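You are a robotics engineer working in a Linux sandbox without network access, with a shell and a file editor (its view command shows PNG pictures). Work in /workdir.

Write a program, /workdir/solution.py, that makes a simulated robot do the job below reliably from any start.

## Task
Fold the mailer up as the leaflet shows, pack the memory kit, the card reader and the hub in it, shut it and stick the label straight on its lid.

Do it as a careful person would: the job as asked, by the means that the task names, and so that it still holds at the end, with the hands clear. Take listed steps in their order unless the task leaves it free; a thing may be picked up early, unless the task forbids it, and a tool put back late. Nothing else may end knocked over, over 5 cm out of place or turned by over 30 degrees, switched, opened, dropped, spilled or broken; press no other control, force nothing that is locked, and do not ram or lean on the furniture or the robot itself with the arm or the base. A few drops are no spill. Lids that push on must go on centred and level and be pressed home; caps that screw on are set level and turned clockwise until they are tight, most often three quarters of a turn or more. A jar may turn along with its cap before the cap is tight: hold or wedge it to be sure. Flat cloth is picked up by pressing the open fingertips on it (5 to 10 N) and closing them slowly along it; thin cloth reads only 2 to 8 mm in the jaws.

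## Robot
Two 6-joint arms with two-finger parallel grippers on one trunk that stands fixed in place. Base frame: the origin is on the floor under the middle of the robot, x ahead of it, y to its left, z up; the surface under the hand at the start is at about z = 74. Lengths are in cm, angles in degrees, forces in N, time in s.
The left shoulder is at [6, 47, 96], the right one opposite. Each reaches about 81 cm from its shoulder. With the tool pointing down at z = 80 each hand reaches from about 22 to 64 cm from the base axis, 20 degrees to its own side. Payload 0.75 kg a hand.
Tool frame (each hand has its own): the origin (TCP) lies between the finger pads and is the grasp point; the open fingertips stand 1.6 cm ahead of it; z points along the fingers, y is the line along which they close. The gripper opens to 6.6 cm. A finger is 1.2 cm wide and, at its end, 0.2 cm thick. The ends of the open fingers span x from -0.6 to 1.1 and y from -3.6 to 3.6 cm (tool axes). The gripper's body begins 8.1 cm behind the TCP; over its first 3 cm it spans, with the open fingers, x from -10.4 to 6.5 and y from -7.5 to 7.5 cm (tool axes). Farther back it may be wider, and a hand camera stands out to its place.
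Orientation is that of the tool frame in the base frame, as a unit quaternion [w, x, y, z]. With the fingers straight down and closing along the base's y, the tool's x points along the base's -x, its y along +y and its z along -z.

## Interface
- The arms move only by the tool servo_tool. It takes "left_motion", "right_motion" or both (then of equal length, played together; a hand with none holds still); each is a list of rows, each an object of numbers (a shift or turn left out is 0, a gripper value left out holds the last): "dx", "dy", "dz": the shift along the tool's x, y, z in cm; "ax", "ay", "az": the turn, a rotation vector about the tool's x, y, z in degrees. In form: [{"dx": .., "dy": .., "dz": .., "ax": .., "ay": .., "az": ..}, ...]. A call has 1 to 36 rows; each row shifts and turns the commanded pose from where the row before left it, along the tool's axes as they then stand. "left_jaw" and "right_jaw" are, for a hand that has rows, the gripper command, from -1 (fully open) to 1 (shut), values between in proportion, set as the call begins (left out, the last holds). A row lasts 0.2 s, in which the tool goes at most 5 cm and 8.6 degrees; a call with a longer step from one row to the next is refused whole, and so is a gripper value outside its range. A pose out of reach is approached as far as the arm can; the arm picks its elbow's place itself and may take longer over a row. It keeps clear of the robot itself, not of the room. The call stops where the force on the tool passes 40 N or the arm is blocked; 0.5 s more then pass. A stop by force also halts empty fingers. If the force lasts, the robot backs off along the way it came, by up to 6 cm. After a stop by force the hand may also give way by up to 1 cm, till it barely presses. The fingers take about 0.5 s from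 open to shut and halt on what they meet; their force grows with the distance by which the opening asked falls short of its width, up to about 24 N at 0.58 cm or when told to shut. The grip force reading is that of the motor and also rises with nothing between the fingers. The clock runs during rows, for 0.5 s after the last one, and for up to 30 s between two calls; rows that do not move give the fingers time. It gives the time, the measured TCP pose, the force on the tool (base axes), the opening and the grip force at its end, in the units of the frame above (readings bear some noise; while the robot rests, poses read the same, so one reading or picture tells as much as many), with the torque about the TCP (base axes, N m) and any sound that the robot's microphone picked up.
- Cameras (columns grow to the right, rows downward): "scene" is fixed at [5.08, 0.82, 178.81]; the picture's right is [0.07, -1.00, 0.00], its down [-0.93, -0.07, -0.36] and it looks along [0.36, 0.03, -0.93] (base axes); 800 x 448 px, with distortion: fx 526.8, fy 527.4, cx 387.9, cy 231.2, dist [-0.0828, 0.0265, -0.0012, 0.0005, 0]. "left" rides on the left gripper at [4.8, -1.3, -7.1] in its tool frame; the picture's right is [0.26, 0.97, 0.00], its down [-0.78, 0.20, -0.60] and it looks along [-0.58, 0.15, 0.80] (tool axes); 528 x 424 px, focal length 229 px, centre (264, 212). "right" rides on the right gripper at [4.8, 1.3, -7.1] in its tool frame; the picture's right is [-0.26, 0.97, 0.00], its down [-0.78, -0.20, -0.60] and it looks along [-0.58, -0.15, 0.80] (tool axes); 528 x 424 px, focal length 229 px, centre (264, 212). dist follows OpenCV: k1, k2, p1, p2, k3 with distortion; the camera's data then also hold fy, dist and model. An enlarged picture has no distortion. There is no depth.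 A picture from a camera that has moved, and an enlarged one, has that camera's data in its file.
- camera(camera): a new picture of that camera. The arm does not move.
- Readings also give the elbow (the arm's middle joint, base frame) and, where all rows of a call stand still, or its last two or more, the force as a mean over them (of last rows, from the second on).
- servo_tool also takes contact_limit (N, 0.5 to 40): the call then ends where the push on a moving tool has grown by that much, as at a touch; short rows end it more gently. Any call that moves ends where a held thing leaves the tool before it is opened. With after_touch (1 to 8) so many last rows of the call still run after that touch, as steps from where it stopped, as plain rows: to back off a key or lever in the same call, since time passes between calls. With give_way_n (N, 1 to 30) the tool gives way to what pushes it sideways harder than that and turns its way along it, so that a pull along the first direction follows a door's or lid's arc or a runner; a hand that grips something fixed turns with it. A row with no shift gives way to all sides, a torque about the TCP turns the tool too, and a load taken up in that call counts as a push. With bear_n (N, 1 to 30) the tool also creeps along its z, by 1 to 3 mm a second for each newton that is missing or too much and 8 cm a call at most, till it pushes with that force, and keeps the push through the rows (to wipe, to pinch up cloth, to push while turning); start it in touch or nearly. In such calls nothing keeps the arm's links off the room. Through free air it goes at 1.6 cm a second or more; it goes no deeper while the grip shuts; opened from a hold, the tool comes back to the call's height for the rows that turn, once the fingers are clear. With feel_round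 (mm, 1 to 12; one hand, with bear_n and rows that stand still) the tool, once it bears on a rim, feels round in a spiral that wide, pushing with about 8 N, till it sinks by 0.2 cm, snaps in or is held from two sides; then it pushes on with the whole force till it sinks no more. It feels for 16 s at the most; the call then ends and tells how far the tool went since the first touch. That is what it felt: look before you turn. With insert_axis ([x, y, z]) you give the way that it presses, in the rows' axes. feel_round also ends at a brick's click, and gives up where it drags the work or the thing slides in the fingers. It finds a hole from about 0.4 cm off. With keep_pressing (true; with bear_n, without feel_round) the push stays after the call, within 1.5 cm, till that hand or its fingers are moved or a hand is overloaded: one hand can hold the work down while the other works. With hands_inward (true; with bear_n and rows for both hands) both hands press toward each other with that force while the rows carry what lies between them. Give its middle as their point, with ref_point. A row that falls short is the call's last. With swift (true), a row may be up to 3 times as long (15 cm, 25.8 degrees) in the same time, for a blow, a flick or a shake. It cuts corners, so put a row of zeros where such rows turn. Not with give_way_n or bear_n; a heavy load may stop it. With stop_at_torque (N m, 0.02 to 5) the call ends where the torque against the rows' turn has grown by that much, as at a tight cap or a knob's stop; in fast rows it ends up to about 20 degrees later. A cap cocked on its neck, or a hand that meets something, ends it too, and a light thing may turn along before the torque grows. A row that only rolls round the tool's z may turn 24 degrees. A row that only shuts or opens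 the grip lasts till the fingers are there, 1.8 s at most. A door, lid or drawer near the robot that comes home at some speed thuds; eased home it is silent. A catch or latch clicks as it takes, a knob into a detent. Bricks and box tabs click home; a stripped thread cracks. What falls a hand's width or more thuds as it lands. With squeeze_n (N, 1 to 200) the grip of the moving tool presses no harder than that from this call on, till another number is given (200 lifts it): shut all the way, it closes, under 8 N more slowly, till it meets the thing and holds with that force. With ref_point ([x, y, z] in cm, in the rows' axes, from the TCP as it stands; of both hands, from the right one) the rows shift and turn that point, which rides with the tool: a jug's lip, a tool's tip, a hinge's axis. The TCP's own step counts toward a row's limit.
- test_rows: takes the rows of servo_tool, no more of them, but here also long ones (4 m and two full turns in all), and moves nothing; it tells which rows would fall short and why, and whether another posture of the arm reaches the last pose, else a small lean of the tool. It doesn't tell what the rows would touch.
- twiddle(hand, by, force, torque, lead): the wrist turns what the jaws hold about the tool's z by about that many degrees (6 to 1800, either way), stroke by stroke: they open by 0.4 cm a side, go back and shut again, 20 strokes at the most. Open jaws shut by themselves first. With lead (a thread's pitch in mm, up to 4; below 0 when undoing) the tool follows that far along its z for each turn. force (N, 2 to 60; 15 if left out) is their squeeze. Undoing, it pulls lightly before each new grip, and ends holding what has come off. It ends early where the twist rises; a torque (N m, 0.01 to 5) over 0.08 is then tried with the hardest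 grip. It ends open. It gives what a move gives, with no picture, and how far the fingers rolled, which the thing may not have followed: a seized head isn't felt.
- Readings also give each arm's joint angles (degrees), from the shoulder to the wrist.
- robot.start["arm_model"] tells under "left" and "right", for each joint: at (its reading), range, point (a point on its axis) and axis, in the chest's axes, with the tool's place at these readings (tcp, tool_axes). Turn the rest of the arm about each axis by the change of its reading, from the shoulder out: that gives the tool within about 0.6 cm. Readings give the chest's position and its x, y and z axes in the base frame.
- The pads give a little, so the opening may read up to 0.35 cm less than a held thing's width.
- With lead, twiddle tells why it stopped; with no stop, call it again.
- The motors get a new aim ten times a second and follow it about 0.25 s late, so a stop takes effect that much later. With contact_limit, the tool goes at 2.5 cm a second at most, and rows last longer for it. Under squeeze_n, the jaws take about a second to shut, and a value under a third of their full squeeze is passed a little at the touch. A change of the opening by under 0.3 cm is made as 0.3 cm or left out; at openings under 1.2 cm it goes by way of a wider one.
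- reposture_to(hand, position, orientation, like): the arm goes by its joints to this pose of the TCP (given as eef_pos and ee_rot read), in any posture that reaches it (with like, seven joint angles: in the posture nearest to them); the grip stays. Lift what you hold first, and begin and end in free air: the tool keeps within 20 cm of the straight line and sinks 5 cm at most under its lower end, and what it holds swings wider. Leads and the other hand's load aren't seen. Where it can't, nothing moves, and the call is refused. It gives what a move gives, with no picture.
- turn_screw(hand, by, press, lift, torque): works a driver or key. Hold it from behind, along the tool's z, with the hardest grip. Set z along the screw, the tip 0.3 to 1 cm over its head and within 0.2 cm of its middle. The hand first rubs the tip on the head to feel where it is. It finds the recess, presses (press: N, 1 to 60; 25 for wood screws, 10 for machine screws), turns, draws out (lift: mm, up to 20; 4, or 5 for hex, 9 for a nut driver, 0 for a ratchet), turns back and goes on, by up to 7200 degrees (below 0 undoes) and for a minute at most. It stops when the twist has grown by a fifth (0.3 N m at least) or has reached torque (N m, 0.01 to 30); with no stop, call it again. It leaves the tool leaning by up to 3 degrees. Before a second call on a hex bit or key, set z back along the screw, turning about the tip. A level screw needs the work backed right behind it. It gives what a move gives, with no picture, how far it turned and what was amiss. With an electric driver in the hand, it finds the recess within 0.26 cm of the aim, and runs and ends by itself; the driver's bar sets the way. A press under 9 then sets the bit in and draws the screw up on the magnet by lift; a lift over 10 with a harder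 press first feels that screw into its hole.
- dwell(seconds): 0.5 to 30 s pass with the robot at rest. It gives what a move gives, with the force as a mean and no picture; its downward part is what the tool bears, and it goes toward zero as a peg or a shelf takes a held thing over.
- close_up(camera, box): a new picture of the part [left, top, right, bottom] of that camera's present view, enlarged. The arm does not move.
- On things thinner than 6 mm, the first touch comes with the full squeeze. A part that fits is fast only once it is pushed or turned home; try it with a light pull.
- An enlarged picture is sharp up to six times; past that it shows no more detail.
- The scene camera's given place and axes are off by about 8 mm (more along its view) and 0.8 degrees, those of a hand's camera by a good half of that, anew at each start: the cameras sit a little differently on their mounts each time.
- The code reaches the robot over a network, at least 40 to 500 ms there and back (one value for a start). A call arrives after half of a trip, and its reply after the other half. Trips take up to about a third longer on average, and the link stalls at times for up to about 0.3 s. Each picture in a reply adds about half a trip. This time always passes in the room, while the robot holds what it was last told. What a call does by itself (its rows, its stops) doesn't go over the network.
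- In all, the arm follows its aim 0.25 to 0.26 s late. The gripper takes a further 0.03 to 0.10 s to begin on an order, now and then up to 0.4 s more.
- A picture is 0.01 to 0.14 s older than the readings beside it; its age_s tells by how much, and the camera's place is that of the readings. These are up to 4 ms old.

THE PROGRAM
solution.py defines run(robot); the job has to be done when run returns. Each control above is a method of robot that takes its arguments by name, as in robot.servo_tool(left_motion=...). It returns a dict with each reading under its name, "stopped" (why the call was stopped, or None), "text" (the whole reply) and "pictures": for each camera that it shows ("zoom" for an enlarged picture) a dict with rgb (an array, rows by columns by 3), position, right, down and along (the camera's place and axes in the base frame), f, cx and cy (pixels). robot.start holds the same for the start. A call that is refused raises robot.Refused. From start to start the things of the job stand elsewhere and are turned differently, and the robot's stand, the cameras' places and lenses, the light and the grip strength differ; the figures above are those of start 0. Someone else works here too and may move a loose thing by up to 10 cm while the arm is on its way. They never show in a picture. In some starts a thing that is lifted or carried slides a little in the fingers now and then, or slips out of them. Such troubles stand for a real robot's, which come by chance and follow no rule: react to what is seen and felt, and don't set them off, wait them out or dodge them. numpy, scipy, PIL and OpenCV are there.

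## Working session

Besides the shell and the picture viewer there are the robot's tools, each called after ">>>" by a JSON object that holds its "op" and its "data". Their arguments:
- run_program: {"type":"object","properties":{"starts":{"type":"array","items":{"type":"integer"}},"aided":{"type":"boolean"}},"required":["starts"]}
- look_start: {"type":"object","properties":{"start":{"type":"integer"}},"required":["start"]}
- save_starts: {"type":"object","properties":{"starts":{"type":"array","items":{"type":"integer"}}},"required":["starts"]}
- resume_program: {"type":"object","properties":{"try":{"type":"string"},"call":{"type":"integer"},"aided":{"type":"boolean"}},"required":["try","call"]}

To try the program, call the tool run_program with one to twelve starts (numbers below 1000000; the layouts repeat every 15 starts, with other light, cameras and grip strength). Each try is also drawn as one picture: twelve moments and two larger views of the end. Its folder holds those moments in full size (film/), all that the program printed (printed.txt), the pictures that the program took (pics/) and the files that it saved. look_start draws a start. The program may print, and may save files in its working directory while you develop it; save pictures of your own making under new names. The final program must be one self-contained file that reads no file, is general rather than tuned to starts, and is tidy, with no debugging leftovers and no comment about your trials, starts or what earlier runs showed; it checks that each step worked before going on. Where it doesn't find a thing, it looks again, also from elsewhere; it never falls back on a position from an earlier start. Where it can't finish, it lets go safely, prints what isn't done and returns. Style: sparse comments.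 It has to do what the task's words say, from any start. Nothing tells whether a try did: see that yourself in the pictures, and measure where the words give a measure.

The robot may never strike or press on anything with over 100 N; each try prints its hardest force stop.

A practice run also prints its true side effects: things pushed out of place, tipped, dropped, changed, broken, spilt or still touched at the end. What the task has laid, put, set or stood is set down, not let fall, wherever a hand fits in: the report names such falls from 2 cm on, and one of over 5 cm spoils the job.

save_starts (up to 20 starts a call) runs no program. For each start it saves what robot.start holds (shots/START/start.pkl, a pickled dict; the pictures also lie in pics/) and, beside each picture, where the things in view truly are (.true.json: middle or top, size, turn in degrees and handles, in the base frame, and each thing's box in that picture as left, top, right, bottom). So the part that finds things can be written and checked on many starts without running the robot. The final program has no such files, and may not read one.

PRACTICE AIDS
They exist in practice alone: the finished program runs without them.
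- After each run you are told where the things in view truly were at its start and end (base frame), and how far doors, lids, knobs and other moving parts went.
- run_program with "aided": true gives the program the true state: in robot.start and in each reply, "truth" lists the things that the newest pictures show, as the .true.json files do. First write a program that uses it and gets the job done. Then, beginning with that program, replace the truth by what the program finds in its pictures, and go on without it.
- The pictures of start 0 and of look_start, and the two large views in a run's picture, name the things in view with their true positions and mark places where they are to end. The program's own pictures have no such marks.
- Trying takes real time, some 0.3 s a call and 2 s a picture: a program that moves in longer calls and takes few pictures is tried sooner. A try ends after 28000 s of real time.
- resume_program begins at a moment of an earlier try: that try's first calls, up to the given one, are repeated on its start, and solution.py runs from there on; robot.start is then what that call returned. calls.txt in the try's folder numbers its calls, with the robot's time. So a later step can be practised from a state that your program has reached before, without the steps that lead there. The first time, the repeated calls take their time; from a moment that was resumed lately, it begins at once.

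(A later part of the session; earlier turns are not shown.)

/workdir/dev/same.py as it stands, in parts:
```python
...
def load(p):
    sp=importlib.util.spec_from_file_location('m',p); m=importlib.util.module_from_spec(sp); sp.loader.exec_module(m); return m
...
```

```bash
cd /workdir/runs; for d in 138_*; do echo "$d $(grep -c close_up $d/calls.txt) $(grep close_up $d/calls.txt | awk '{printf "%s ",$1}')"; done; cat /workdir/dev/cfg_adopt.py; cat /workdir/dev/ex.py
```

```text
138_start207 32 29 43 57 71 90 112 129 149 183 199 212 229 245 258 289 313 325 359 386 398 432 454 476 501 515 543 571 600 624 651 666 717 
138_start208 35 29 43 57 71 90 112 129 148 182 196 212 225 242 258 271 302 319 339 351 391 416 428 466 488 502 524 549 563 592 620 649 673 700 715 766 
138_start209 34 29 43 57 76 90 109 126 146 180 194 211 223 236 253 270 283 314 337 349 383 407 419 453 475 497 511 536 564 592 620 644 671 686 737 
138_start210 31 29 43 57 76 101 118 138 172 186 202 215 234 247 278 301 313 348 373 385 419 441 463 477 502 529 557 597 621 648 663 714 
138_start211 32 29 43 57 75 98 115 135 170 186 203 219 232 251 268 285 316 339 351 385 410 422 457 479 501 526 554 582 611 635 662 677 728 
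138_start212 32 29 43 57 76 103 120 140 175 189 205 218 237 250 281 303 315 352 366 390 402 436 458 480 504 532 561 590 604 628 655 670 721 
138_start213 31 29 43 57 76 99 116 136 169 183 199 212 231 244 275 297 309 343 357 382 394 431 453 475 501 528 557 586 610 637 652 703 
138_start214 35 29 43 57 71 90 112 129 148 181 195 211 224 243 260 277 308 331 343 378 404 416 454 476 498 520 534 559 573 601 629 658 682 709 724 775 
138_start215 35 29 43 57 76 102 119 138 172 186 202 214 229 243 259 272 291 308 325 356 380 392 426 451 463 497 519 541 567 595 624 653 677 704 719 770 
138_start216 34 29 43 57 75 101 118 137 170 184 200 213 230 246 259 290 313 325 359 373 399 411 445 467 489 503 529 543 571 598 627 651 678 693 744 
138_start217 34 29 43 57 75 99 116 135 169 183 199 212 229 245 258 289 306 327 339 376 401 413 451 473 495 509 535 564 578 606 635 659 686 701 752 
138_start218 31 29 43 57 76 96 113 132 166 183 196 213 230 243 274 298 310 346 372 384 418 440 462 486 515 544 573 587 611 638 653 704 
ORACLE=False
RESUME=['126_start180']; WATCH=('roll_side',); EVERY=99; SPAN=2.0; DY=-.3; MORE=1
def ZOOM(s,tag): return [-8.5,0,5],9
def adopt(j,S,**st):
    j.r=S; j.st.update(st); j.frame()
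    for a in j.arm.values(): a.read(S); a.aim=a.q.copy(); a.cmd=a.model.fk(a.command(a.aim))
def pick_state(robot,tag):
    global JOB
    robot=Proxy(robot)
    x=[x for x in records(glob.glob('/workdir/runs/%s*/data.pkl'%RESUME[0])[0]) if x[0]=='state' and x[1]==tag][0]
    _,_,d,arms,p,r,i=x
    JOB=j=Dev.__new__(Dev); j.__dict__=d; robot.__dict__.update(p); j.robot=robot; j.locked={}; j.r=r; j.arm={}; j.count=j.first=d.get('count',1)-1
    for h,a in arms.items():
        j.arm[h]=A=Arm.__new__(Arm); A.__dict__=a
        for k in('model','chain'): c=Chain.__new__(Chain); c.__dict__=a[k]; a[k]=c
    return j
def run(robot):
    j=pick_state(robot,'13'); adopt(j,robot.start,x=38.6,y=2.3,yaw=-91)
    try:
        j.observe('end',outerL=34,topL=-3,innerL=19); j.st['y']+=DY; j.frame(); j.roll_side('left','right'); globals().update(SPAN=2.75,EVERY=8)
        for _ in range(3):
            log('locked',j.locked,j.clicks)
            if not j.locked['left']: j.side_wall('left','right')
    except Exception: log('ERROR',traceback.format_exc())
import glob,sys,traceback,pickle
np.set_printoptions(precision=2, suppress=True, linewidth=160)
_match=match_folds
def match_folds(views,before,expected): return JOB.estimate(views,expected)
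ORACLE=False; RESUME=None; UNTIL=None; WATCH=(); MORE=None; EVERY=6; ZOOM=None; PEEK=()
_lf=open('log.txt','w'); _df=open('data.pkl','wb')
def log(*a): print(*a,file=_lf); _lf.flush()
def dump(*a): pickle.dump(a,_df); _df.flush()
SHORT={'front wall':'front','back wall':'back','lid':'lid','tuck flap':'flap'}
for _s,_n in(('left','L'),('right','R')):
    SHORT.update({_s+' outer wall':'outer'+_n,_s+' wall top':'top'+_n,_s+' inner wall':'inner'+_n,_s+' front ear':'earF'+_n,_s+' back ear':'earB'+_n,_s+' lid wing':'wing'+_n})
def caller(skip=('play','mv','_mv','path','press','grip','land','f','hand_view','scene_view','fit','take_views','unhold')):
    f=sys._getframe(1)
    while f.f_code.co_name in skip or f.f_code.co_name[0]=='<': f=f.f_back
    return f.f_code.co_name
class Proxy:
    def __init__(s,robot): s.robot=robot; s.start=robot.start; s.n=0; s.truth=[]; s.Refused=robot.Refused; s.ang=dict.fromkeys(HINGES,0.); s.seen=set(); s.things={}
    def __getattr__(s,name):
        def f(**k):
            r=getattr(s.robot,name)(**k); s.n+=1
            if r.get('pictures'):
                s.truth=r.get('truth') or []; new={SHORT[t['name'][7:]]:t['now'] for t in s.truth if 'now' in t and t['name'][7:] in SHORT}; s.ang.update(new); s.seen|=set(new)
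                s.things.update({t['name']:t for t in s.truth if 'now' not in t}); s.seen|={t['name'] for t in s.truth}
            if name=='servo_tool' or 'heard' in r['text']:
                extra=[re.sub(r'\(the readings are from.*','',l) for l in r['text'].split('\n') if not re.match(r'(time|left_|right_|chest|left joints|right joints|truth|stops so far)',l)]
                if extra: log('  !!',s.n,caller(),' '.join(extra)[:170])
            return r
        return f
def fmt(d): return ' '.join('%s=%.*f'%(k,1 if k in('x','y','z','yaw') else 0,v) for k,v in d.items())
def brief(t): return t and (*t['centre'],t['yaw'],t['tilt'])
_fit=Shape.fit
def _slab_fit(s,views,st,*a):
    out=_fit(s,views,st,*a); name={id(v):k for k,v in{**ITEMS,'label':LABEL,'order tray':TRAY}.items()}[id(s)]
    log('   fit',caller(('_slab_fit',)),name,fmt(out[0]),'%d %.2f'%(out[1]['hits'],out[1]['share']),'true',brief(JOB.robot.things.get(name)))
    dump('slab',name,caller(('_slab_fit',)),[v.n for v in views],st,JOB.robot.things.get(name)); return out
Slab.fit=_slab_fit
class Dev(Job):
    last={}
    def keep(s,v):
        v.n=s.robot.n; dump('view',v.n,caller(('keep','hand_view','scene_view')),{**v.pic,'rgb':cv2.imencode('.png',v.pic['rgb'])[1]},v.pos0,v.R0,v.pivot,v.fix.copy(),v.sd,getattr(v,'q',None)); return v
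    def hand_view(s,h,*a,**k): v=Job.hand_view(s,h,*a,**k); v.hand=h; v.pic['cam']=h; return s.keep(v)
    def scene_view(s,*a,**k): return s.keep(Job.scene_view(s,*a,**k))
    def observe(s,*kinds,**expected): s.robot.seen=set(); s.why=caller(('observe',)); Job.observe(s,*kinds,**expected)
    def estimate(s,views,expected):
        P=s.robot; st=_match(views,s.st,expected); m=P.things.get('mailer')
        if not m: log(' ',s.why,fmt({k:v for k,v in st.items() if k in expected or k not in HINGES})); dump('obs',s.why,[v.n for v in views],dict(s.st),expected,None,None); return st
        for n in expected:
            c=s.c+s.G@on_panel(st,n,*np.mean(PANELS[n][3],0))
            if n not in P.seen and n[:3]!='top': Job.scene_view(s,c,9)
            for h in HANDS:
                if n not in P.seen and n[:3]!='top' and h not in s.held:
                    v=[v for v in views if getattr(v,'hand',0)==h][-1]; x,y=v.project(c)
                    if 0<x<528 and 0<y<424: x=int(np.clip(x,45,483)); y=int(np.clip(y,36,388)); P.close_up(camera=h,box=[x-45,y-36,x+45,y+36])
        if 'mailer' not in P.seen: Job.scene_view(s,s.c,14)
        m=P.things['mailer']; true={**P.ang,'x':m['centre'][0],'y':m['centre'][1],'yaw':m['yaw']}
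        dump('obs',s.why,[v.n for v in views],dict(s.st),expected,true,set(P.seen))
        log(' ',s.why,'t%d'%s.r['time'],brief(m),'d(%.1f %.1f %.1f)'%tuple(st[k]-true[k] for k in('x','y','yaw')),
            *[('%s=%.0f%s'%(k,true[k],'(%.0f)'%st[k] if abs(st[k]-true[k])>3 else '') if k in P.seen else '%s=(%.0f)'%(k,st[k])) for k in HINGES if k in expected or abs(true[k]-s.last.get(k,0))>3 or k in P.seen and abs(st[k]-true[k])>8 or abs(st[k]-s.st[k])>10])
        s.last=true
        if ORACLE:
            st.update({k:true[k] for k in HINGES if k in P.seen})
            if max(abs(st['x']-true['x']),abs(st['y']-true['y']),abs(st['yaw']-true['yaw'])/4)>.6: st.update({k:true[k] for k in('x','y','yaw')})
        return st
    def calibrate(s):
        ok=Job.calibrate(s); log('calibrate',ok,fmt({k:s.st[k] for k in('x','y','yaw')}),brief(s.robot.things.get('mailer')),s.scene_fix); dump('cal',{h:a.fix for h,a in s.arm.items()}); return ok
    def set_down(s,h,p,R): w=s.arm[h].width; Job.set_down(s,h,p,R); log('   set_down %.2f'%w)
    def step_aside(s,o): log('   aside',s.lag('left').round(1)); return Job.step_aside(s,o)
    def bear_down(s,*a):
        r=Job.bear_down(s,*a); log('   bear %.0f'%r,s.at(a[0],True)[0].round(1),s.lag(a[0]).round(1),np.round(s.r[a[0]+'_force']))
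        if 'bear' in WATCH: s.peek('bear')
        return r
    def seat(s,h,*a,**k): Job.seat(s,h,*a,**k); log('   seat',h,a,'lag',s.lag(h))
    def grip(s,**j):
        r=Job.grip(s,**j)
        for h,w in j.items():
            if w==0: log('   grip',caller(('grip','pinch')),'%.2f'%s.arm[h].width,s.lag(h).round(1))
        return r
    def feel(s,h,p,R):
        z=s.arm[h].fix[14]; Job.feel(s,h,p,R); log('   feel %s %.2f'%(h,z-s.arm[h].fix[14]))
    def route(s,goal): r=Job.route(s,goal); log('   move',fmt(r[0]),'>',fmt(goal)); return r
    def position(s,step):
        i=STEPS.index(step)
        if UNTIL is not None and i>=UNTIL: raise Stuck('until')
        s.count=getattr(s,'count',0)+1
        if MORE and s.count>s.first+(MORE(s) if callable(MORE) else MORE): raise Stuck('more')
        s.save('%d'%s.count); log('== %d [%d] %s call %d t%d'%(s.count,i,step.name,s.robot.n,s.r['time']))
        return Job.position(s,step)
    def save(s,tag):
        d={k:v for k,v in s.__dict__.items() if k not in('robot','arm','r','ways','costs')}; d['tried']=s.tried[:-1]
        arms={h:{k:(v.__dict__ if isinstance(v,Chain) else v) for k,v in a.__dict__.items()} for h,a in s.arm.items()}
        dump('state',tag,d,arms,{k:getattr(s.robot,k) for k in('n','ang','things')},{k:v for k,v in s.r.items() if k!='pictures'},0)
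    def peek(s,tag,size=30):
        s.robot.seen=set(); P=s.robot; c,size=ZOOM(s,tag) if ZOOM else ([0,2,4],size)
        for h in PEEK or ('scene',): Job.scene_view(s,s.c+s.G@c,size) if h=='scene' else Job.hand_view(s,h)
        log('    .',tag,brief(P.things.get('mailer')),*['%s=%.0f'%(k,P.ang[k]) for k in HINGES if abs(P.ang[k]-s.last.get(k,0))>2],'|',*[h[0]+str(s.at(h,True)[0].round(1))+str(s.lag(h).round(1))+str((s.G.T@s.r[h+'_force']).round().astype(int)) for h in HANDS]); s.last=dict(P.ang)
    def path(s,A,jaw=None,**fn):
        who=caller(('path',))
        if who not in WATCH: return Job.path(s,A,jaw,**fn)
        for part in np.array_split(A,max(1,len(A)//EVERY)):
            stop=Job.path(s,part,jaw,**fn); s.peek('%s %.0f'%(who,part[-1]))
            if stop: return stop
def records(path):
    f=open(path,'rb')
    while True:
        try: yield pickle.load(f)
        except EOFError: return
def begin(robot):
    global JOB
    robot=Proxy(robot)
    if not RESUME: JOB=Dev(robot); return JOB
    S=robot.start; far=lambda x:abs(x[5]['time']-S['time'])/20+sum(np.abs(np.subtract(x[5][h+'_joint angles'],S[h+'_joint angles'])).sum() for h in HANDS)
    x=min(({0:n,**dict(enumerate(x[1:],1))} for n in RESUME for x in records(glob.glob('/workdir/runs/%s*/data.pkl'%n)[0]) if x[0]=='state'),key=far); log('resume',x[0],x[1],'%.1f'%far(x))
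    _,_,d,arms,p,r,i=x.values()
    JOB=j=Dev.__new__(Dev); j.__dict__=d; robot.__dict__.update(p); j.robot=robot; j.locked=d.get('locked') or {h:n>1 for h,n in d.get('tabs',{}).items()}; j.r=r; j.arm={}; j.count=j.first=d.get('count',1)-1
    for h,a in arms.items():
        j.arm[h]=A=Arm.__new__(Arm); A.__dict__=a
        for k in('model','chain'): c=Chain.__new__(Chain); c.__dict__=a[k]; a[k]=c
    return j
def run(robot):
    j=begin(robot)
    try:
        if RESUME: j.plan(); j.carry_on()
        else: j.work()
        log('DONE t%d'%j.r['time'])
    except Stuck as e: log('STUCK',e)
    except Exception: log('ERROR',traceback.format_exc())
def _mv(s,*a,**k):
    r=Job.mv(s,*a,**k); who=caller(('mv','_mv','press','grip','land'))
    if 'mv:'+who in WATCH: s.peek(who)
    if who=='lock_tabs' and 'turn' in k or who=='lock_tabs' and 'force' in k and list(k['force'].values())[0][2]==0:
        h=list(k['force'])[0]; log('    lock w%.2f'%s.arm[h].width,s.at(h,True)[0].round(1),s.lag(h).round(1),(s.G.T@s.r[h+'_force']).round().astype(int))
    return r
Dev.mv=_mv
```

```bash
cd /workdir/dev; cat > /tmp/tops.py <<'E'
import pickle,glob,re,sys
def records(path):
    f=open(path,'rb')
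    while True:
        try: yield pickle.load(f)
        except EOFError: return
for d in sorted(glob.glob('/workdir/runs/134_*')+glob.glob('/workdir/runs/126_*')+glob.glob('/workdir/runs/13[67]_*')):
    try: R=[r for r in records(d+'/data.pkl') if r[0] in('obs','state')]
    except Exception as e: print(d,e); continue
    out=[]
    for i,r in enumerate(R):
        if r[0]=='obs' and r[1]=='roll_side' and r[5]:
            n='L' if 'topL' in r[4] else 'R'; nxt=[x for x in R[i:] if x[0]=='state']
            out.append('%s top%.1f in%.1f%s c%s'%(n,r[5]['top'+n],r[5]['inner'+n],'' if 'top'+n in r[6] else '?',nxt[0][2].get('clicks') if nxt else '-'))
    e=[r for r in R if r[0]=='obs' and r[5]]
    print(d[-12:],' | '.join(out),'END',*['%.1f'%e[-1][5][k] for k in('topL','innerL','topR','innerR')] if e else '')
E
python /tmp/tops.py; grep -n click mot.py
```

```text
126_start153  END 93.8 85.5 89.7 89.7
126_start180  END 92.7 86.7 0.0 -0.0
126_start300  END 93.9 85.4 93.8 85.6
126_start301  END 94.4 85.0 91.0 88.4
126_start302  END 93.5 85.8 94.3 85.0
126_start303  END 94.7 84.7 93.9 85.5
126_start304  END 93.1 86.2 93.8 85.5
126_start305  END 93.8 86.7 93.3 86.1
126_start307  END 93.7 85.6 92.0 87.4
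126_start309  END 93.8 85.5 93.6 85.8
126_start312  END 93.9 85.5 93.8 85.5
126_start313  END 94.6 84.7 93.7 85.6
134_start195  END 75.3 86.1 93.8 85.6
134_start196  END 93.9 85.4 93.7 85.6
134_start197  END 93.7 85.6 94.5 84.9
134_start198  END 93.6 85.8 90.9 88.5
134_start199  END 93.6 85.7 93.8 85.6
134_start200  END 94.1 85.3 93.9 85.5
134_start201  END 81.7 97.6 93.7 85.7
134_start202  END 82.7 96.6 94.0 85.3
134_start203  END 93.6 85.7 93.8 85.6
134_start204  END 93.7 85.7 93.7 85.7
134_start205  END 93.4 86.0 94.1 85.3
134_start206  END 94.1 85.2 94.2 85.2
136_start195  END 80.6 98.7 0.1 -0.0
137_start195 L top80.0 in99.3 c2 END 80.0 99.2 0.1 -0.0
43:    clicks=0; carrying=False; scene_sd=.8,.8
63:            stop=s.r['stopped']; s.clicks+=s.r['text'].count('click'); todo={h:v[36:] for h,v in cmds.items()}
```

```bash
cd /workdir; grep -n "^# \|^class " solution.py; sed -n 1,620p solution.py
```

```text
38:# Kinematics
41:class Chain:
106:# The shapes of the mailer and the hands
209:# Vision
218:class View:
343:class Shape:
483:class Slab(Shape):
521:class Mailer(Shape):
535:class Sketch:
718:# Motion
728:class Stuck(Exception):
732:class Arm:
812:class Mover:
985:# Folding
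1023:class Folder(Mover):
1719:# Where the mailer is to lie
1752:class Rehearsal(Folder):
1825:# The job
1846:class Job(Folder):
2305:class Step:
"""Folds the mailer, packs the three items into it, shuts it and sticks the label on its lid.

Unless a frame is named, points are (u, v, z) in the mailer's frame: u runs along the front wall to the right, v from
the front wall toward the lid, z up from the table. p is a fingertip's point, R a tool's axes, F and N are forces.
Units are cm, degrees and N. Card springs back, so each crease is bent well past the angle at which it is to rest.
"""

import copy
import re
from functools import lru_cache, partial
from types import SimpleNamespace

import cv2
import numpy as np
from scipy.optimize import least_squares
from scipy.spatial.transform import Rotation


def quat_matrix(q):
    return Rotation.from_quat([q[1], q[2], q[3], q[0]]).as_matrix()


def rotation_vector(R):
    return np.degrees(Rotation.from_matrix(R).as_rotvec())


def rotation(v):
    return Rotation.from_rotvec(np.radians(np.asarray(v, float))).as_matrix()


def turn_z(a):
    return rotation([0, 0, a])


DOWN = np.diag([-1.0, 1, -1])


# Kinematics


class Chain:
    """Forward and inverse kinematics of one arm, joint angles in degrees."""

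    def __init__(self, model, chest):
        keep = [0, 1, 3, 4, 5, 6]
        self.at = np.array(model['at'])[keep]
        self.range = np.array(model['range'])[keep]
        self.point = np.array(model['point'])[keep] + chest
        self.axis = np.array(model['axis'])[keep]
        self.axis /= np.linalg.norm(self.axis, axis=1)[:, None]
        self.tcp = np.array(model['tcp']) + chest
        u, _, vt = np.linalg.svd(np.array(model['tool_axes']).T)
        self.axes = u @ vt

    def frames(self, q):
        R = np.eye(3)
        t = np.zeros(3)
        points = []
        axes = []
        for a, p, d in zip(self.axis, self.point, np.radians(q - self.at)):
            points.append(R @ p + t)
            axes.append(R @ a)
            S = cv2.Rodrigues(a * d)[0]
            t = t + R @ (p - S @ p)
            R = R @ S
        return R @ self.tcp + t, R @ self.axes, np.array(points), np.array(axes)

    def fk(self, q):
        return self.frames(q)[:2]

    def spare(self, tcp, along):
        """How far, in cm, tool points with the directions of their fingers are from full reach and from a straight
        wrist.
        """
        _, _, P, _ = self.frames(np.array([0, self.range[1, 1] - 2, 90, 0, 0, 0]))
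        shoulder, elbow, wrist = P[[1, 2, 4]]
        upper, fore = np.linalg.norm(elbow - shoulder), np.linalg.norm(wrist - elbow)
        to_wrist = tcp - along * np.linalg.norm(self.tcp - self.point[4]) - shoulder
        rise = to_wrist[..., 2] - (elbow - shoulder)[2]
        bent = np.hypot(*(elbow - shoulder)[:2]) + np.sqrt(np.maximum(fore ** 2 - rise ** 2, 0))
        far = np.where(rise < fore * (elbow - shoulder)[2] / upper, bent, 99)
        out, d = np.hypot(to_wrist[..., 0], to_wrist[..., 1]), np.linalg.norm(to_wrist, axis=-1)
        at_wrist = np.arccos(np.clip((fore ** 2 + d ** 2 - upper ** 2) / (2 * fore * d), -1, 1))
        slope = np.arctan2(to_wrist[..., 2], out) - at_wrist
        bend = np.degrees(
            np.arccos(np.cos(slope) * (to_wrist * along)[..., :2].sum(-1) / out + np.sin(slope) * along[..., 2])
        )
        return np.minimum(
            np.minimum(far, np.sqrt(np.maximum((upper + fore - 1.5) ** 2 - to_wrist[..., 2] ** 2, 0))) - out,
            (bend - 6) / 4
        )

    def ik(self, pose, q):
        q = np.array(q, float)
        for _ in range(30):
            p, R, points, axes = self.frames(q)
            e = np.r_[pose[0] - p, rotation_vector(pose[1] @ R.T)]
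            if np.abs(e).max() < 0.001:
                break
            J = np.vstack([np.cross(axes, p - points).T * np.pi / 180, axes.T])
            d = np.linalg.solve(J.T @ J + 1e-05 * np.eye(6), J.T @ e)
            q = np.clip(q + d * min(1, 20 / np.abs(d).max()), self.range[:, 0] + 2, self.range[:, 1] - 2)
        return q


# The shapes of the mailer and the hands


def side_panels(side):
    """The panels at one end of the blank, each as (parent, hinge point, hinge axis, outline)."""

    def mirror(P):
        return [(side * u, v) for u, v in P]

    end = 'R' if side > 0 else 'L'
    axis = 0, -side, 0
    ear = [(8.99, 5.75), (13.4, 5.75), (13.87, 6.2), (13.87, 10.15), (11.3, 11.55), (8.99, 11.55)]
    outer = [(9.33, -5.52), (15.84, -5.52), (15.84, 5.52), (9.33, 5.52)]
    top = [(15.84, -5.2), (16.5, -5.1), (16.5, 5.1), (15.84, 5.2)]
    inner = [(16.5, -5.1), (22.7, -4.82), (22.7, 4.82), (16.5, 5.1)]
    wing = [
        (8.14, 12.1), (9.3, 12.4), (10.4, 12.9), (11.4, 13.65), (12.3, 14.6), (13.72, 16.7), (13.72, 19.75),
        (8.14, 21.7)
    ]
    return {
        'outer' + end: ('floor', (side * 9.33, 0), axis, mirror(outer)),
        'top' + end: ('outer' + end, (side * 15.84, 0), axis, mirror(top)),
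        'inner' + end: ('top' + end, (side * 16.5, 0), axis, mirror(inner)),
        'earF' + end: ('front', (side * 8.99, 0), axis, mirror([(u, -v) for u, v in ear])),
        'earB' + end: ('back', (side * 8.99, 0), axis, mirror(ear)),
        'wing' + end: ('lid', (side * 8.14, 0), axis, mirror(wing))
    }


def rectangle(u, v0, v1):
    return [(-u, v0), (u, v0), (u, v1), (-u, v1)]


FLAP = [
    (-7.68, 22.25), (7.68, 22.25), (7.68, 26.2), (7.1, 27.6), (5.7, 28.2), (-5.7, 28.2), (-7.1, 27.6), (-7.68, 26.2)
]
PANELS = {
    'floor': (None, (0, 0), (1, 0, 0), rectangle(9.33, -5.41, 5.41)),
    'front': ('floor', (0, -5.41), (-1, 0, 0), rectangle(8.99, -11.8, -5.41)),
    'back': ('floor', (0, 5.41), (1, 0, 0), rectangle(8.99, 5.41, 11.87)),
    'lid': ('back', (0, 11.87), (1, 0, 0), rectangle(8.17, 11.87, 22.25)), 'flap': ('lid', (0, 22.25), (1, 0, 0), FLAP),
    **side_panels(1), **side_panels(-1)
}
HINGES = list(PANELS)[1:]


def panel_frames(angles):
    frames = {None: (np.eye(3), np.zeros(3))}
    for name, (parent, hinge, axis, _) in PANELS.items():
        R, t = frames[parent]
        S = cv2.Rodrigues(np.array(axis, float) * np.radians(angles.get(name, 0)))[0]
        hinge = np.array([*hinge, 0.15])
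        frames[name] = R @ S, t + R @ (hinge - S @ hinge)
    return frames


def on_panel(angles, name, u, v, w=0.15):
    R, t = panel_frames(angles)[name]
    return R @ [u, v, w] + t


def tapered_box(a, b, step=2.0):
    """Points on the surface between two rectangles, each given as (x0, x1, y0, y1, z)."""

    def shares(d):
        return np.linspace(0, 1, int(d / step) + 2)

    out = []
    for t in shares(abs(a[4] - b[4])):
        x0, x1, y0, y1, z = np.array(a) * (1 - t) + np.array(b) * t
        out += [
            (x0 + (x1 - x0) * i, y0 + (y1 - y0) * j, z)
            for i in shares(x1 - x0)
            for j in shares(y1 - y0)
            if t in (0, 1) or i in (0, 1) or j in (0, 1)
        ]
    return np.array(out)


@lru_cache(None)
def hand_shape(hand, width):
    half = width / 2
    camera_y = -1.4 if hand == 'left' else 1.4
    finger = tapered_box((-0.6, 0.6, half, half + 0.2, 1.6), (-2.5, 2.5, half + 0.3, half + 2.7, -4.7))
    body = tapered_box((-2.2, 2.2, -7.5, 7.5, -8.1), (-3, 3, -7.5, 7.5, -11))
    camera = tapered_box((4.2, 6.5, -1.2, 1.2, -6.6), (3, 6.5, -1.2, 1.2, -9.2)) + [0, camera_y, 0]
    handle = tapered_box((-9, -6, -2.2, 2.2, -9.5), (-10.5, -2, -2.2, 2.2, -14))
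    return np.vstack([finger, finger * [1, -1, 1], body, camera, handle])


def hand_parts(hand, width):
    return hand_shape(hand, round(width))


def tool_axes(azimuth, lean_u=0, lean_v=0):
    """Fingers down, the hand camera toward an azimuth, the wrist leaning to +u and to +v."""
    return rotation([-lean_v, 0, 0]) @ rotation([0, lean_u, 0]) @ turn_z(azimuth + 180) @ DOWN


def cos_sin(a):
    return np.cos(np.radians(a)), np.sin(np.radians(a))


# Vision

TABLE = 74.0


def ramp(x, a, b):
    return np.clip((x - a) / (b - a), 0, 1)


class View:
    """A white-balanced picture with its camera; fix is a turn and a shift that correct the camera's place."""

    def __init__(self, pic, gain=1, sd=(0.8, 0.8)):
        self.pic = pic
        self.position = self.pivot = np.array(pic['position'], float)
        self.fix = np.zeros(6)
        self.sd = np.repeat(sd, 3)
        self.cache = {}
        u, _, vt = np.linalg.svd(np.array([pic['right'], pic['down'], pic['along']], float).T)
        self.axes = u @ vt
        raw = cv2.GaussianBlur(pic['rgb'].astype(np.float32), (0, 0), 0.8)
        image = (raw + 8) * np.float32(gain)
        clipped = ramp(raw[..., 0], 244, 251) * ramp(image[..., 1] - image[..., 2], 14, 26)
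        image[..., 0] = np.maximum(image[..., 0], 1.1 * image[..., 1] * clipped)
        self.red = np.log(image[..., 0] / image[..., 1])
        self.blue = np.log(image[..., 2] / image[..., 1])
        self.image = image - 8
        self.shape = image.shape[:2]
        self.hidden = np.zeros(self.shape, np.uint8)
        self.lit = ramp(self.image.max(2), 28, 42)
        self.mat = ramp(self.red, -0.03, -0.08) * ramp(self.red, -0.6, -0.45) * ramp(self.blue, 0.12, 0.05) * self.lit
        greens = self.image[..., 1][(self.red < -0.09) & (self.image[..., 1] > 90)]
        self.level = np.percentile(greens, 75) if len(greens) > 3000 else 160

    def maps(self, colours):
        if colours not in self.cache:
            self.cache[colours] = [m.astype(np.float32) for m in colours(self)]
        return self.cache[colours]

    def place(self, fix=None):
        fix = self.fix if fix is None else fix
        S = cv2.Rodrigues(np.radians(fix[:3]))[0]
        return self.pivot + S @ (self.position - self.pivot) + fix[3:], S @ self.axes

    def local(self, P, fix=None):
        p, R = self.place(fix)
        return (P - p) @ R

    def pixel(self, Q):
        pic = self.pic
        z = np.maximum(Q[..., 2], 0.5)
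        x, y = Q[..., 0] / z, Q[..., 1] / z
        if 'dist' in pic:
            k1, k2, p1, p2, k3 = pic['dist']
            r = np.minimum(x * x + y * y, 1.5)
            x, y = x * k + 2 * p1 * x * y + p2 * (r + 2 * x * x), y * k + p1 * (r + 2 * y * y) + 2 * p2 * x * y
        return np.stack([pic['cx'] - 0.5 + pic['f'] * x, pic['cy'] - 0.5 + pic.get('fy', pic['f']) * y], -1)

    def project(self, P, fix=None):
        return self.pixel(self.local(P, fix))

    def sample(self, image, px):
        px = np.asarray(px, np.float32)
        q = px.reshape(len(px), -1, 2)
        return cv2.remap(image, q[..., 0], q[..., 1], cv2.INTER_LINEAR).reshape(px.shape[:-1] + image.shape[2:])

    def fill(self, mask, P, value=1):
        Q = self.local(P)
        near = Q[:, 2] < 1
        if near.all():
            return
        if near.any():
            a, b = Q[near][:, None], Q[~near][None]
            Q = np.vstack(
                [Q[~near], (a + (b - a) * ((1 - a[..., 2]) / (b[..., 2] - a[..., 2]))[..., None]).reshape(-1, 3)]
            )
        cv2.fillConvexPoly(mask, cv2.convexHull(np.int32(np.round(self.pixel(Q) * 8))), value, shift=3)


def white_balance(pic):
    """The gains that give the mat its usual green in this camera."""
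    view = View(pic)
    Q = view.local(np.array([(x, y, TABLE) for x in range(22, 60) for y in range(-45, 56)]))
    px = view.pixel(Q[Q[:, 2] > 5])
    green, red, blue = (view.sample(im, px) for im in (view.image[..., 1], view.red, view.blue))
    lit = (green > 80) & (green < 248)
    mat = lit & (np.abs(red - np.percentile(red[lit], 20)) < 0.04)
    return np.exp([-0.145 - np.median(red[mat]), 0, -0.08 - np.median(blue[mat])])


def card_colours(view):
    """How much each pixel looks like the thing, how much like its background, and a signal that falls across its edge.
    """
    reddish = ramp(view.red, -0.02, 0.03) * ramp(view.red, 0.55, 0.45)
    card = reddish * ramp(view.blue, -0.04, -0.09) * ramp(view.blue, -0.75, -0.6) * view.lit
    return card, view.mat, view.image[..., 0] - view.image[..., 1]


def hues(view):
    """The colours that tell the three items apart, and those that they share: orange print and glare."""
    bright = view.image[..., 1] / view.level
    tint = view.blue + 0.7 * view.red
    red = ramp(view.red, 0.08, 0.15) * ramp(tint, 0, 0.07)
    blue = ramp(view.blue, 0.08, 0.15) * ramp(tint, 0, 0.05) * (1 - red)
    cyan = ramp(view.red, -0.13, -0.2) * ramp(view.blue, -0.02, 0.03) * (1 - blue) * ramp(
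        bright + 0.2 * ramp(view.blue, 0.04, 0.14), 0.6, 0.8
    )
    yellow = ramp(view.blue + 4.5 * view.red, 0.05, -0.05)
    gold = ramp(
        view.blue - 0.5 * np.minimum(bright - 1, 0) - 0.17 * yellow * ramp(view.red, -0.04, 0) * ramp(bright, 0.9, 1),
        -0.3, -0.38
    ) * ramp(bright, 0.45, 0.55)
    return (
        red * view.lit, blue * view.lit, np.maximum(gold * yellow, cyan),
        np.maximum(gold, ramp(bright, 1.1, 1.2) * ramp(view.blue, -0.18, -0.12))
    )


def item_colours(view):
    vivid = np.max(view.maps(hues), 0)
    brown = ramp(view.red, 0.15, 0.25) * ramp(view.blue, -0.1, -0.2)
    return vivid, (1 - vivid) * np.maximum(ramp(view.image[..., 1], 45, 60), brown), vivid * 100


def label_colours(view):
    white = ramp(view.image.min(2) / view.level, 0.95, 1.08) * ramp(np.hypot(view.red, view.blue), 0.13, 0.08)
    return white, (1 - white) * ramp(view.image[..., 1], 45, 60), view.image.min(2)


def tray_colours(view):
    return 1 - view.mat, view.mat, view.image[..., 0] - view.image[..., 1]


class Shape:
    """Flat parts of one thickness, to be matched with their outline in pictures."""

    def __init__(self, parts, thick, colours):
        self.parts = [np.array(p, float) for p in parts]
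        self.thick = thick
        self.colours = colours
        edges = []
        for i, part in enumerate(self.parts):
            for a, b in zip(part, np.roll(part, -1, 0)):
                length = np.linalg.norm(b - a)
                count = max(1, int(length / 0.45))
                along = (b - a) / length
                out = np.array([along[1], -along[0]])
                out *= np.sign(out @ (a - part.mean(0)))
                edges += [(i, *a + (b - a) * (j + 0.5) / count, *along, *out) for j in range(count)]
        self.edges = np.array(edges)

    def frames(self, state):
        return (
            (turn_z(state['yaw']) @ rotation([state.get('roll', 0), state.get('pitch', 0), 0]))[None],
            np.array([[state['x'], state['y'], state['z']]])
        )

    def mask(self, view, state):
        mask = np.zeros(view.shape, np.uint8)
        for part, R, t in zip(self.parts, *self.frames(state)):
            view.fill(mask, np.array([(u, v, w) for u, v in part for w in (0, self.thick)]) @ R.T + t)
        return mask

    def outline(self, view, state):
        R, t = self.frames(state)
        edges = self.edges
        i = edges[:, 0].astype(int)
        z = np.zeros((len(i), 1))

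        def world(p):
            return np.einsum('nij,nj->ni', R[i], p) + t[i]

        p = np.hstack([edges[:, 1:3], z + self.thick / 2])
        Q = view.local(world(p))
        px = view.pixel(Q)
        d = view.project(world(p + 0.1 * np.hstack([edges[:, 3:5], z]))) - px
        n = np.c_[d[:, 1], -d[:, 0]] / (np.linalg.norm(d, axis=1)[:, None] + 1e-09)
        n *= np.sign(((view.project(world(p + 0.1 * np.hstack([edges[:, 5:7], z]))) - px) * n).sum(1) + 1e-09)[:, None]
        p[:, 2] += self.thick / 2 * np.sign(((view.project(world(p + [0, 0, 0.1])) - px) * n).sum(1))
        px = view.project(world(p))
        mask = self.mask(view, state).astype(np.float32)
        rows, cols = mask.shape
        ok = (Q[:, 2] > 2) & (px > 3).all(1) & (px < [cols - 4, rows - 4]).all(1) & (
            view.sample(mask, px[:, None] + n[:, None] * np.array([2, 3.5])[:, None]).max(1) < 0.3
        )
        return i[ok], p[ok], px[ok], n[ok], Q[ok, 2] / view.pic['f']

    def find_edges(self, view, px, n, reach):
        k = np.arange(-reach - 4, reach + 5.0)
        line = px[:, None] + n[:, None] * k[:, None]
        j = np.arange(4, len(k) - 4)
        r = np.arange(len(px))
        inside, outside, signal = (view.sample(im, line) for im in view.maps(self.colours))
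        score = np.minimum((inside[:, j - 2] + inside[:, j - 3]) / 2, (outside[:, j + 2] + outside[:, j + 3]) / 2)
        best = ((score > 0.6) * (signal[:, j - 1] - signal[:, j + 1] + 30) / (1 + (k[j] / reach) ** 2 * 2)).argmax(1)
        w = best[:, None] + 4 + np.arange(-2, 3)
        g = np.maximum(signal[r[:, None], w - 1] - signal[r[:, None], w + 1], 0) ** 2 + 1e-06
        return (g * k[w]).sum(1) / g.sum(1), score[r, best] > 0.6

    def fit(self, views, state, sd, reaches=(16, 10, 6, 4, 3)):
        """Fits the entries of st named in sd, and the views' fixes, to the outline."""
        keys = list(sd)
        state = {**dict.fromkeys(keys, 0.0), **state}
        m = len(keys)
        x0 = np.r_[[state[k] for k in keys], np.concatenate([view.fix for view in views])]
        x = x0.copy()
        prior = np.r_[[sd[k] for k in keys], np.concatenate([view.sd for view in views])]

        def unpack(x):
            return {**state, **dict(zip(keys, map(float, x)))}

        def residual(x):
            R, t = self.frames(unpack(x))
            errors = []
            for view, fix, (i, p, px, n, noise) in zip(views, x[m:].reshape(-1, 6), found):
                P = np.einsum('nij,nj->ni', R[i], p) + t[i]
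                errors.append(((view.project(P, fix) - px) * n).sum(1) / noise)
            return np.concatenate(errors)

        for reach in reaches:
            found = []
            total = 0
            for view in views:
                i, p, px, n, size = self.outline(view, unpack(x))
                total += len(i)
                d, ok = self.find_edges(view, px, n, reach) if len(i) else (np.zeros(0), np.zeros(0, bool))
                found.append((i[ok], p[ok], (px + n * d[:, None])[ok], n[ok], np.hypot(0.5, 0.04 / size[ok])))
            r = residual(x)
            J = np.array([(residual(x + e) - r) / 0.01 for e in np.eye(len(x)) * 0.01]).T
            dx = np.zeros(len(x))
            for _ in range(6):
                w = 1 / (1 + ((r + J @ dx) / (reach / 2.5)) ** 2) / (reach / 3) ** 2 / 4
                H = J.T @ (J * w[:, None]) + np.diag(prior ** -2.0)
                dx = -np.linalg.solve(H, J.T @ (w * r) + (x - x0) / prior ** 2)
            x += dx
            for k, view in enumerate(views):
                view.fix = x[m + 6 * k:m + 6 * k + 6].copy()
        r = residual(x)
        hits = int((np.abs(r) < 2).sum())
        rms = np.sqrt(np.mean(np.minimum(r * r, 9))) if len(r) else 9
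        return unpack(x), dict(hits=hits, share=hits / max(total, 1), rms=rms, found=found)

    def search(self, views, state, span, turn, step=1.0):
        """The best place on a grid about st: the thing's colour inside the outline, the background's outside."""
        centre = np.array([state['x'], state['y'], TABLE])
        R, t = self.frames(state)
        probes = []
        for view in views:
            i, p, _, n, _ = self.outline(view, state)
            k = slice(None, None, max(1, len(i) // 90))
            inside, outside, _ = view.maps(self.colours)
            if not len(i):
                continue
            P = (np.einsum('nij,nj->ni', R[i], p) + t[i])[k]
            d = n[k] @ view.place()[1][:, :2].T * 0.7 * step
            probes.append((view, inside - outside, np.vstack([P - d, P + d]) - centre, np.repeat([1.0, -1], len(P))))
        if not probes:
            return state
        grid = np.arange(-span, span + 0.01, step)
        shifts = np.array([(x, y, 0) for x in grid for y in grid])
        best = -1000000000.0, 0, 0
        for a in np.arange(-turn, turn + 0.01, 3 * step):
            score = sum(
                view.sample(im, view.project((P @ turn_z(a).T + centre)[None] + shifts[:, None])) @ sign
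                for view, im, P, sign in probes
            )
            best = max(best, (score.max(), a, score.argmax()))
        return {
            **state, 'x': state['x'] + shifts[best[2], 0], 'y': state['y'] + shifts[best[2], 1],
            'yaw': state['yaw'] + best[1]
        }


class Slab(Shape):
    def __init__(self, size, colours, hue=None):
        self.half = np.array(size[:2]) / 2
        self.hue = hue
        super().__init__([self.half * [(-1, -1), (1, -1), (1, 1), (-1, 1)]], size[2], colours)

    def evidence(self, view):
        """For each pixel: how like this very slab it is, how like the mat, and whether it can be judged at all."""
        inside, outside, _ = view.maps(self.colours)
        own = inside if self.hue is None else 0.3 * inside + 1.7 * view.maps(hues)[self.hue] - sum(view.maps(hues)[:3])
        return np.dstack([own, view.mat, inside + outside]).astype(np.float32)

    def locate(self, views, z, xs, ys, on_mat=False, cell=0.4):
        """Where in the given ranges of x and y the slab lies flat with its foot at z, and how well it shows."""
        x, y = np.meshgrid(
            np.arange(xs[0] - 16, xs[1] + 16, cell), np.arange(ys[0] - 16, ys[1] + 16, cell), indexing='ij'
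        )
        total = 0
        best = -9, 0, 0
        for v in views:
            Q = v.local(np.stack([x, y, x * 0 + z + self.thick * 0.8], -1))
            total = total + v.sample(self.evidence(v), np.where(Q[..., 2:] > 2, v.pixel(Q), -9))
        own, mat = (total[..., k] / np.maximum(total[..., 2], 1) for k in (0, 1))
        mat = cv2.morphologyEx(np.uint8(mat > 0.7), cv2.MORPH_OPEN, np.ones((9, 9)))
        if mat.any():
            cv2.fillConvexPoly(mat, cv2.convexHull(cv2.findNonZero(mat)), 1)
        grid = np.stack(np.meshgrid(*[np.arange(-10, 10.01, cell)] * 2, indexing='ij'), -1)
        allowed = (x > xs[0]) & (x < xs[1]) & (y > ys[0]) & (y < ys[1]) & (mat >= on_mat)
        for yaw in range(-180, 0, 4):
            d = (np.abs(grid @ turn_z(yaw)[:2, :2]) - self.half).max(2)
            kernels = [np.float32(k / k.sum()) for k in ((d < 0) & (d > -1.2), (d > 0.2) & (d < 1.6))]
            score = np.where(
                allowed, cv2.filter2D(own, -1, kernels[0]) - cv2.filter2D(np.maximum(own, 0), -1, kernels[1]), -9
            )
            best = max(best, (score.max(), yaw, score.argmax()))
        return dict(x=x.flat[best[2]], y=y.flat[best[2]], z=z, yaw=best[1]), best[0]


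class Mailer(Shape):
    def __init__(self):
        super().__init__([p[3] for p in PANELS.values()], 0.3, card_colours)
        u, v = np.abs(self.edges[:, 1]), self.edges[:, 2]
        self.corners = [np.array([(u, v, w) for u, v in A for w in (0, 0.3)]) for A in self.parts]
        self.edges = self.edges[~((u > 22.6) & (np.abs(np.abs(v) - 2.8) < 1.2) | (v < -11.7) & (u < 1.3))]

    def frames(self, state):
        G = turn_z(state['yaw'])
        c = np.array([state['x'], state['y'], TABLE])
        T = panel_frames(state)
        return np.array([G @ T[n][0] for n in PANELS]), np.array([G @ T[n][1] + c for n in PANELS])


class Sketch:
    """A coarse copy of a view, to score how well a folded mailer explains its colours and shades."""

    def __init__(self, view, scale=4):
        def small(im):
            return cv2.resize(im.astype(np.float32), None, fx=1 / scale, fy=1 / scale, interpolation=cv2.INTER_AREA)

        card, mat, _ = view.maps(card_colours)
        green = np.maximum(view.image[..., 1], 20)
        self.view = view
        self.scale = scale
        self.card = small(card)
        self.ground = small(np.maximum(mat, (1 - card) * (1 - view.hidden) * ramp(green / view.level, 0.6, 0.8)))
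        self.shade = small(card * np.log(green / view.level)) / (self.card + 0.001)
        y, x = (np.indices(self.card.shape, np.float32) + 0.5) * scale
        self.x = (x - view.pic['cx']) / view.pic['f']
        self.y = (y - view.pic['cy']) / view.pic['f']
        self.layers = {}
        self.eye = view.place()

    def layer(self, i, R, t):
        key = i, R.tobytes(), t.tobytes()
        if key not in self.layers:
            R, t = self.eye[1].T @ R, (t - self.eye[0]) @ self.eye[1]
            Q = MAILER.corners[i] @ R.T + t
            px = (self.view.pixel(Q) + 0.5) / self.scale - 0.5
            mask = np.zeros(self.card.shape, np.uint8)
            cv2.fillConvexPoly(mask, cv2.convexHull(np.int32(px * 16)), 1, shift=4)
            at = np.flatnonzero(mask)
            n = R[:, 2] / (R[:, 2] @ t + 0.15 + 1e-06)
            nearness = n[0] * self.x.flat[at] + n[1] * self.y.flat[at] + n[2]
            self.layers[key] = at, np.clip(nearness, 1 / Q[:, 2].max(), 1 / max(Q[:, 2].min(), 1))
        return self.layers[key]

    def misfit(self, frames):
        """The pixels on the wrong side of the outline, the spread of shades within each panel, and steep panels that
        look too bright.
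        """
        near = np.zeros(self.card.size, np.float32)
        part = np.zeros(self.card.size, np.intp)
        for i, (R, t) in enumerate(zip(*frames)):
            at, z = self.layer(i, R, t)
            front = z > near[at]
            at = at[front]
            near[at] = z[front]
            part[at] = i + 1
        at = np.flatnonzero(part)
        part = part[at]
        card, shade = self.card.flat[at], self.shade.flat[at]
        mean = np.bincount(part, card * shade) / (np.bincount(part, card) + 0.001)
        R, t = frames
        up = R[:, 2, 2] * np.sign(((self.eye[0] - t) * R[:, :, 2]).sum(1))
        glare = shade - np.interp(up, [0.1, 0.4, 0.7], [-0.32, -0.15, 0.4])[part - 1]
        uneven = np.minimum(np.abs(shade - mean[part]) * 1.5 + np.maximum(glare, 0) * 4, 0.9)
        return self.card.sum() - card.sum() + self.ground.flat[at].sum() + card @ uneven


MAILER = Mailer()
LABEL = Slab((6, 8, 0), label_colours)
TRAY = Slab((17, 24, 0.8), tray_colours)
ITEMS = {
    'memory kit': Slab((14, 4.6, 1.6), item_colours, 0), 'card reader': Slab((11, 5, 1.6), item_colours, 1),
    'hub': Slab((12, 4, 1.6), item_colours, 2)
}
FINGER = np.array([[1.59, 1.56, -2], [0.81, 0.04, 1.68], [-0.17, 0, 1.6], [-1.42, 0.33, -2]])


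def finger_outline(width):
    out = []
    for side in (1, -1):
        for a, b, n, t0, t1 in zip(FINGER, FINGER[1:], (16, 5, 16), (0, 0.15, 0), (1, 0.9, 1)):
            out += [
                [*(a + (b - a) * t + [0, width / 2, 0]) * [1, side, 1], *(b - a) * [1, side, 1], side]
                for t in t0 + (t1 - t0) * (np.arange(n) + 0.5) / n
            ]
    return np.array(out)


MOUNT_SD = np.repeat([0.4, 0.5], 3)


def fit_mount(view, grey, eye, width):
    """How the hand camera sits on the gripper, from the open fingers' dark outline; returns the fix and its residual
    function.
    """
    outline = finger_outline(width)
```

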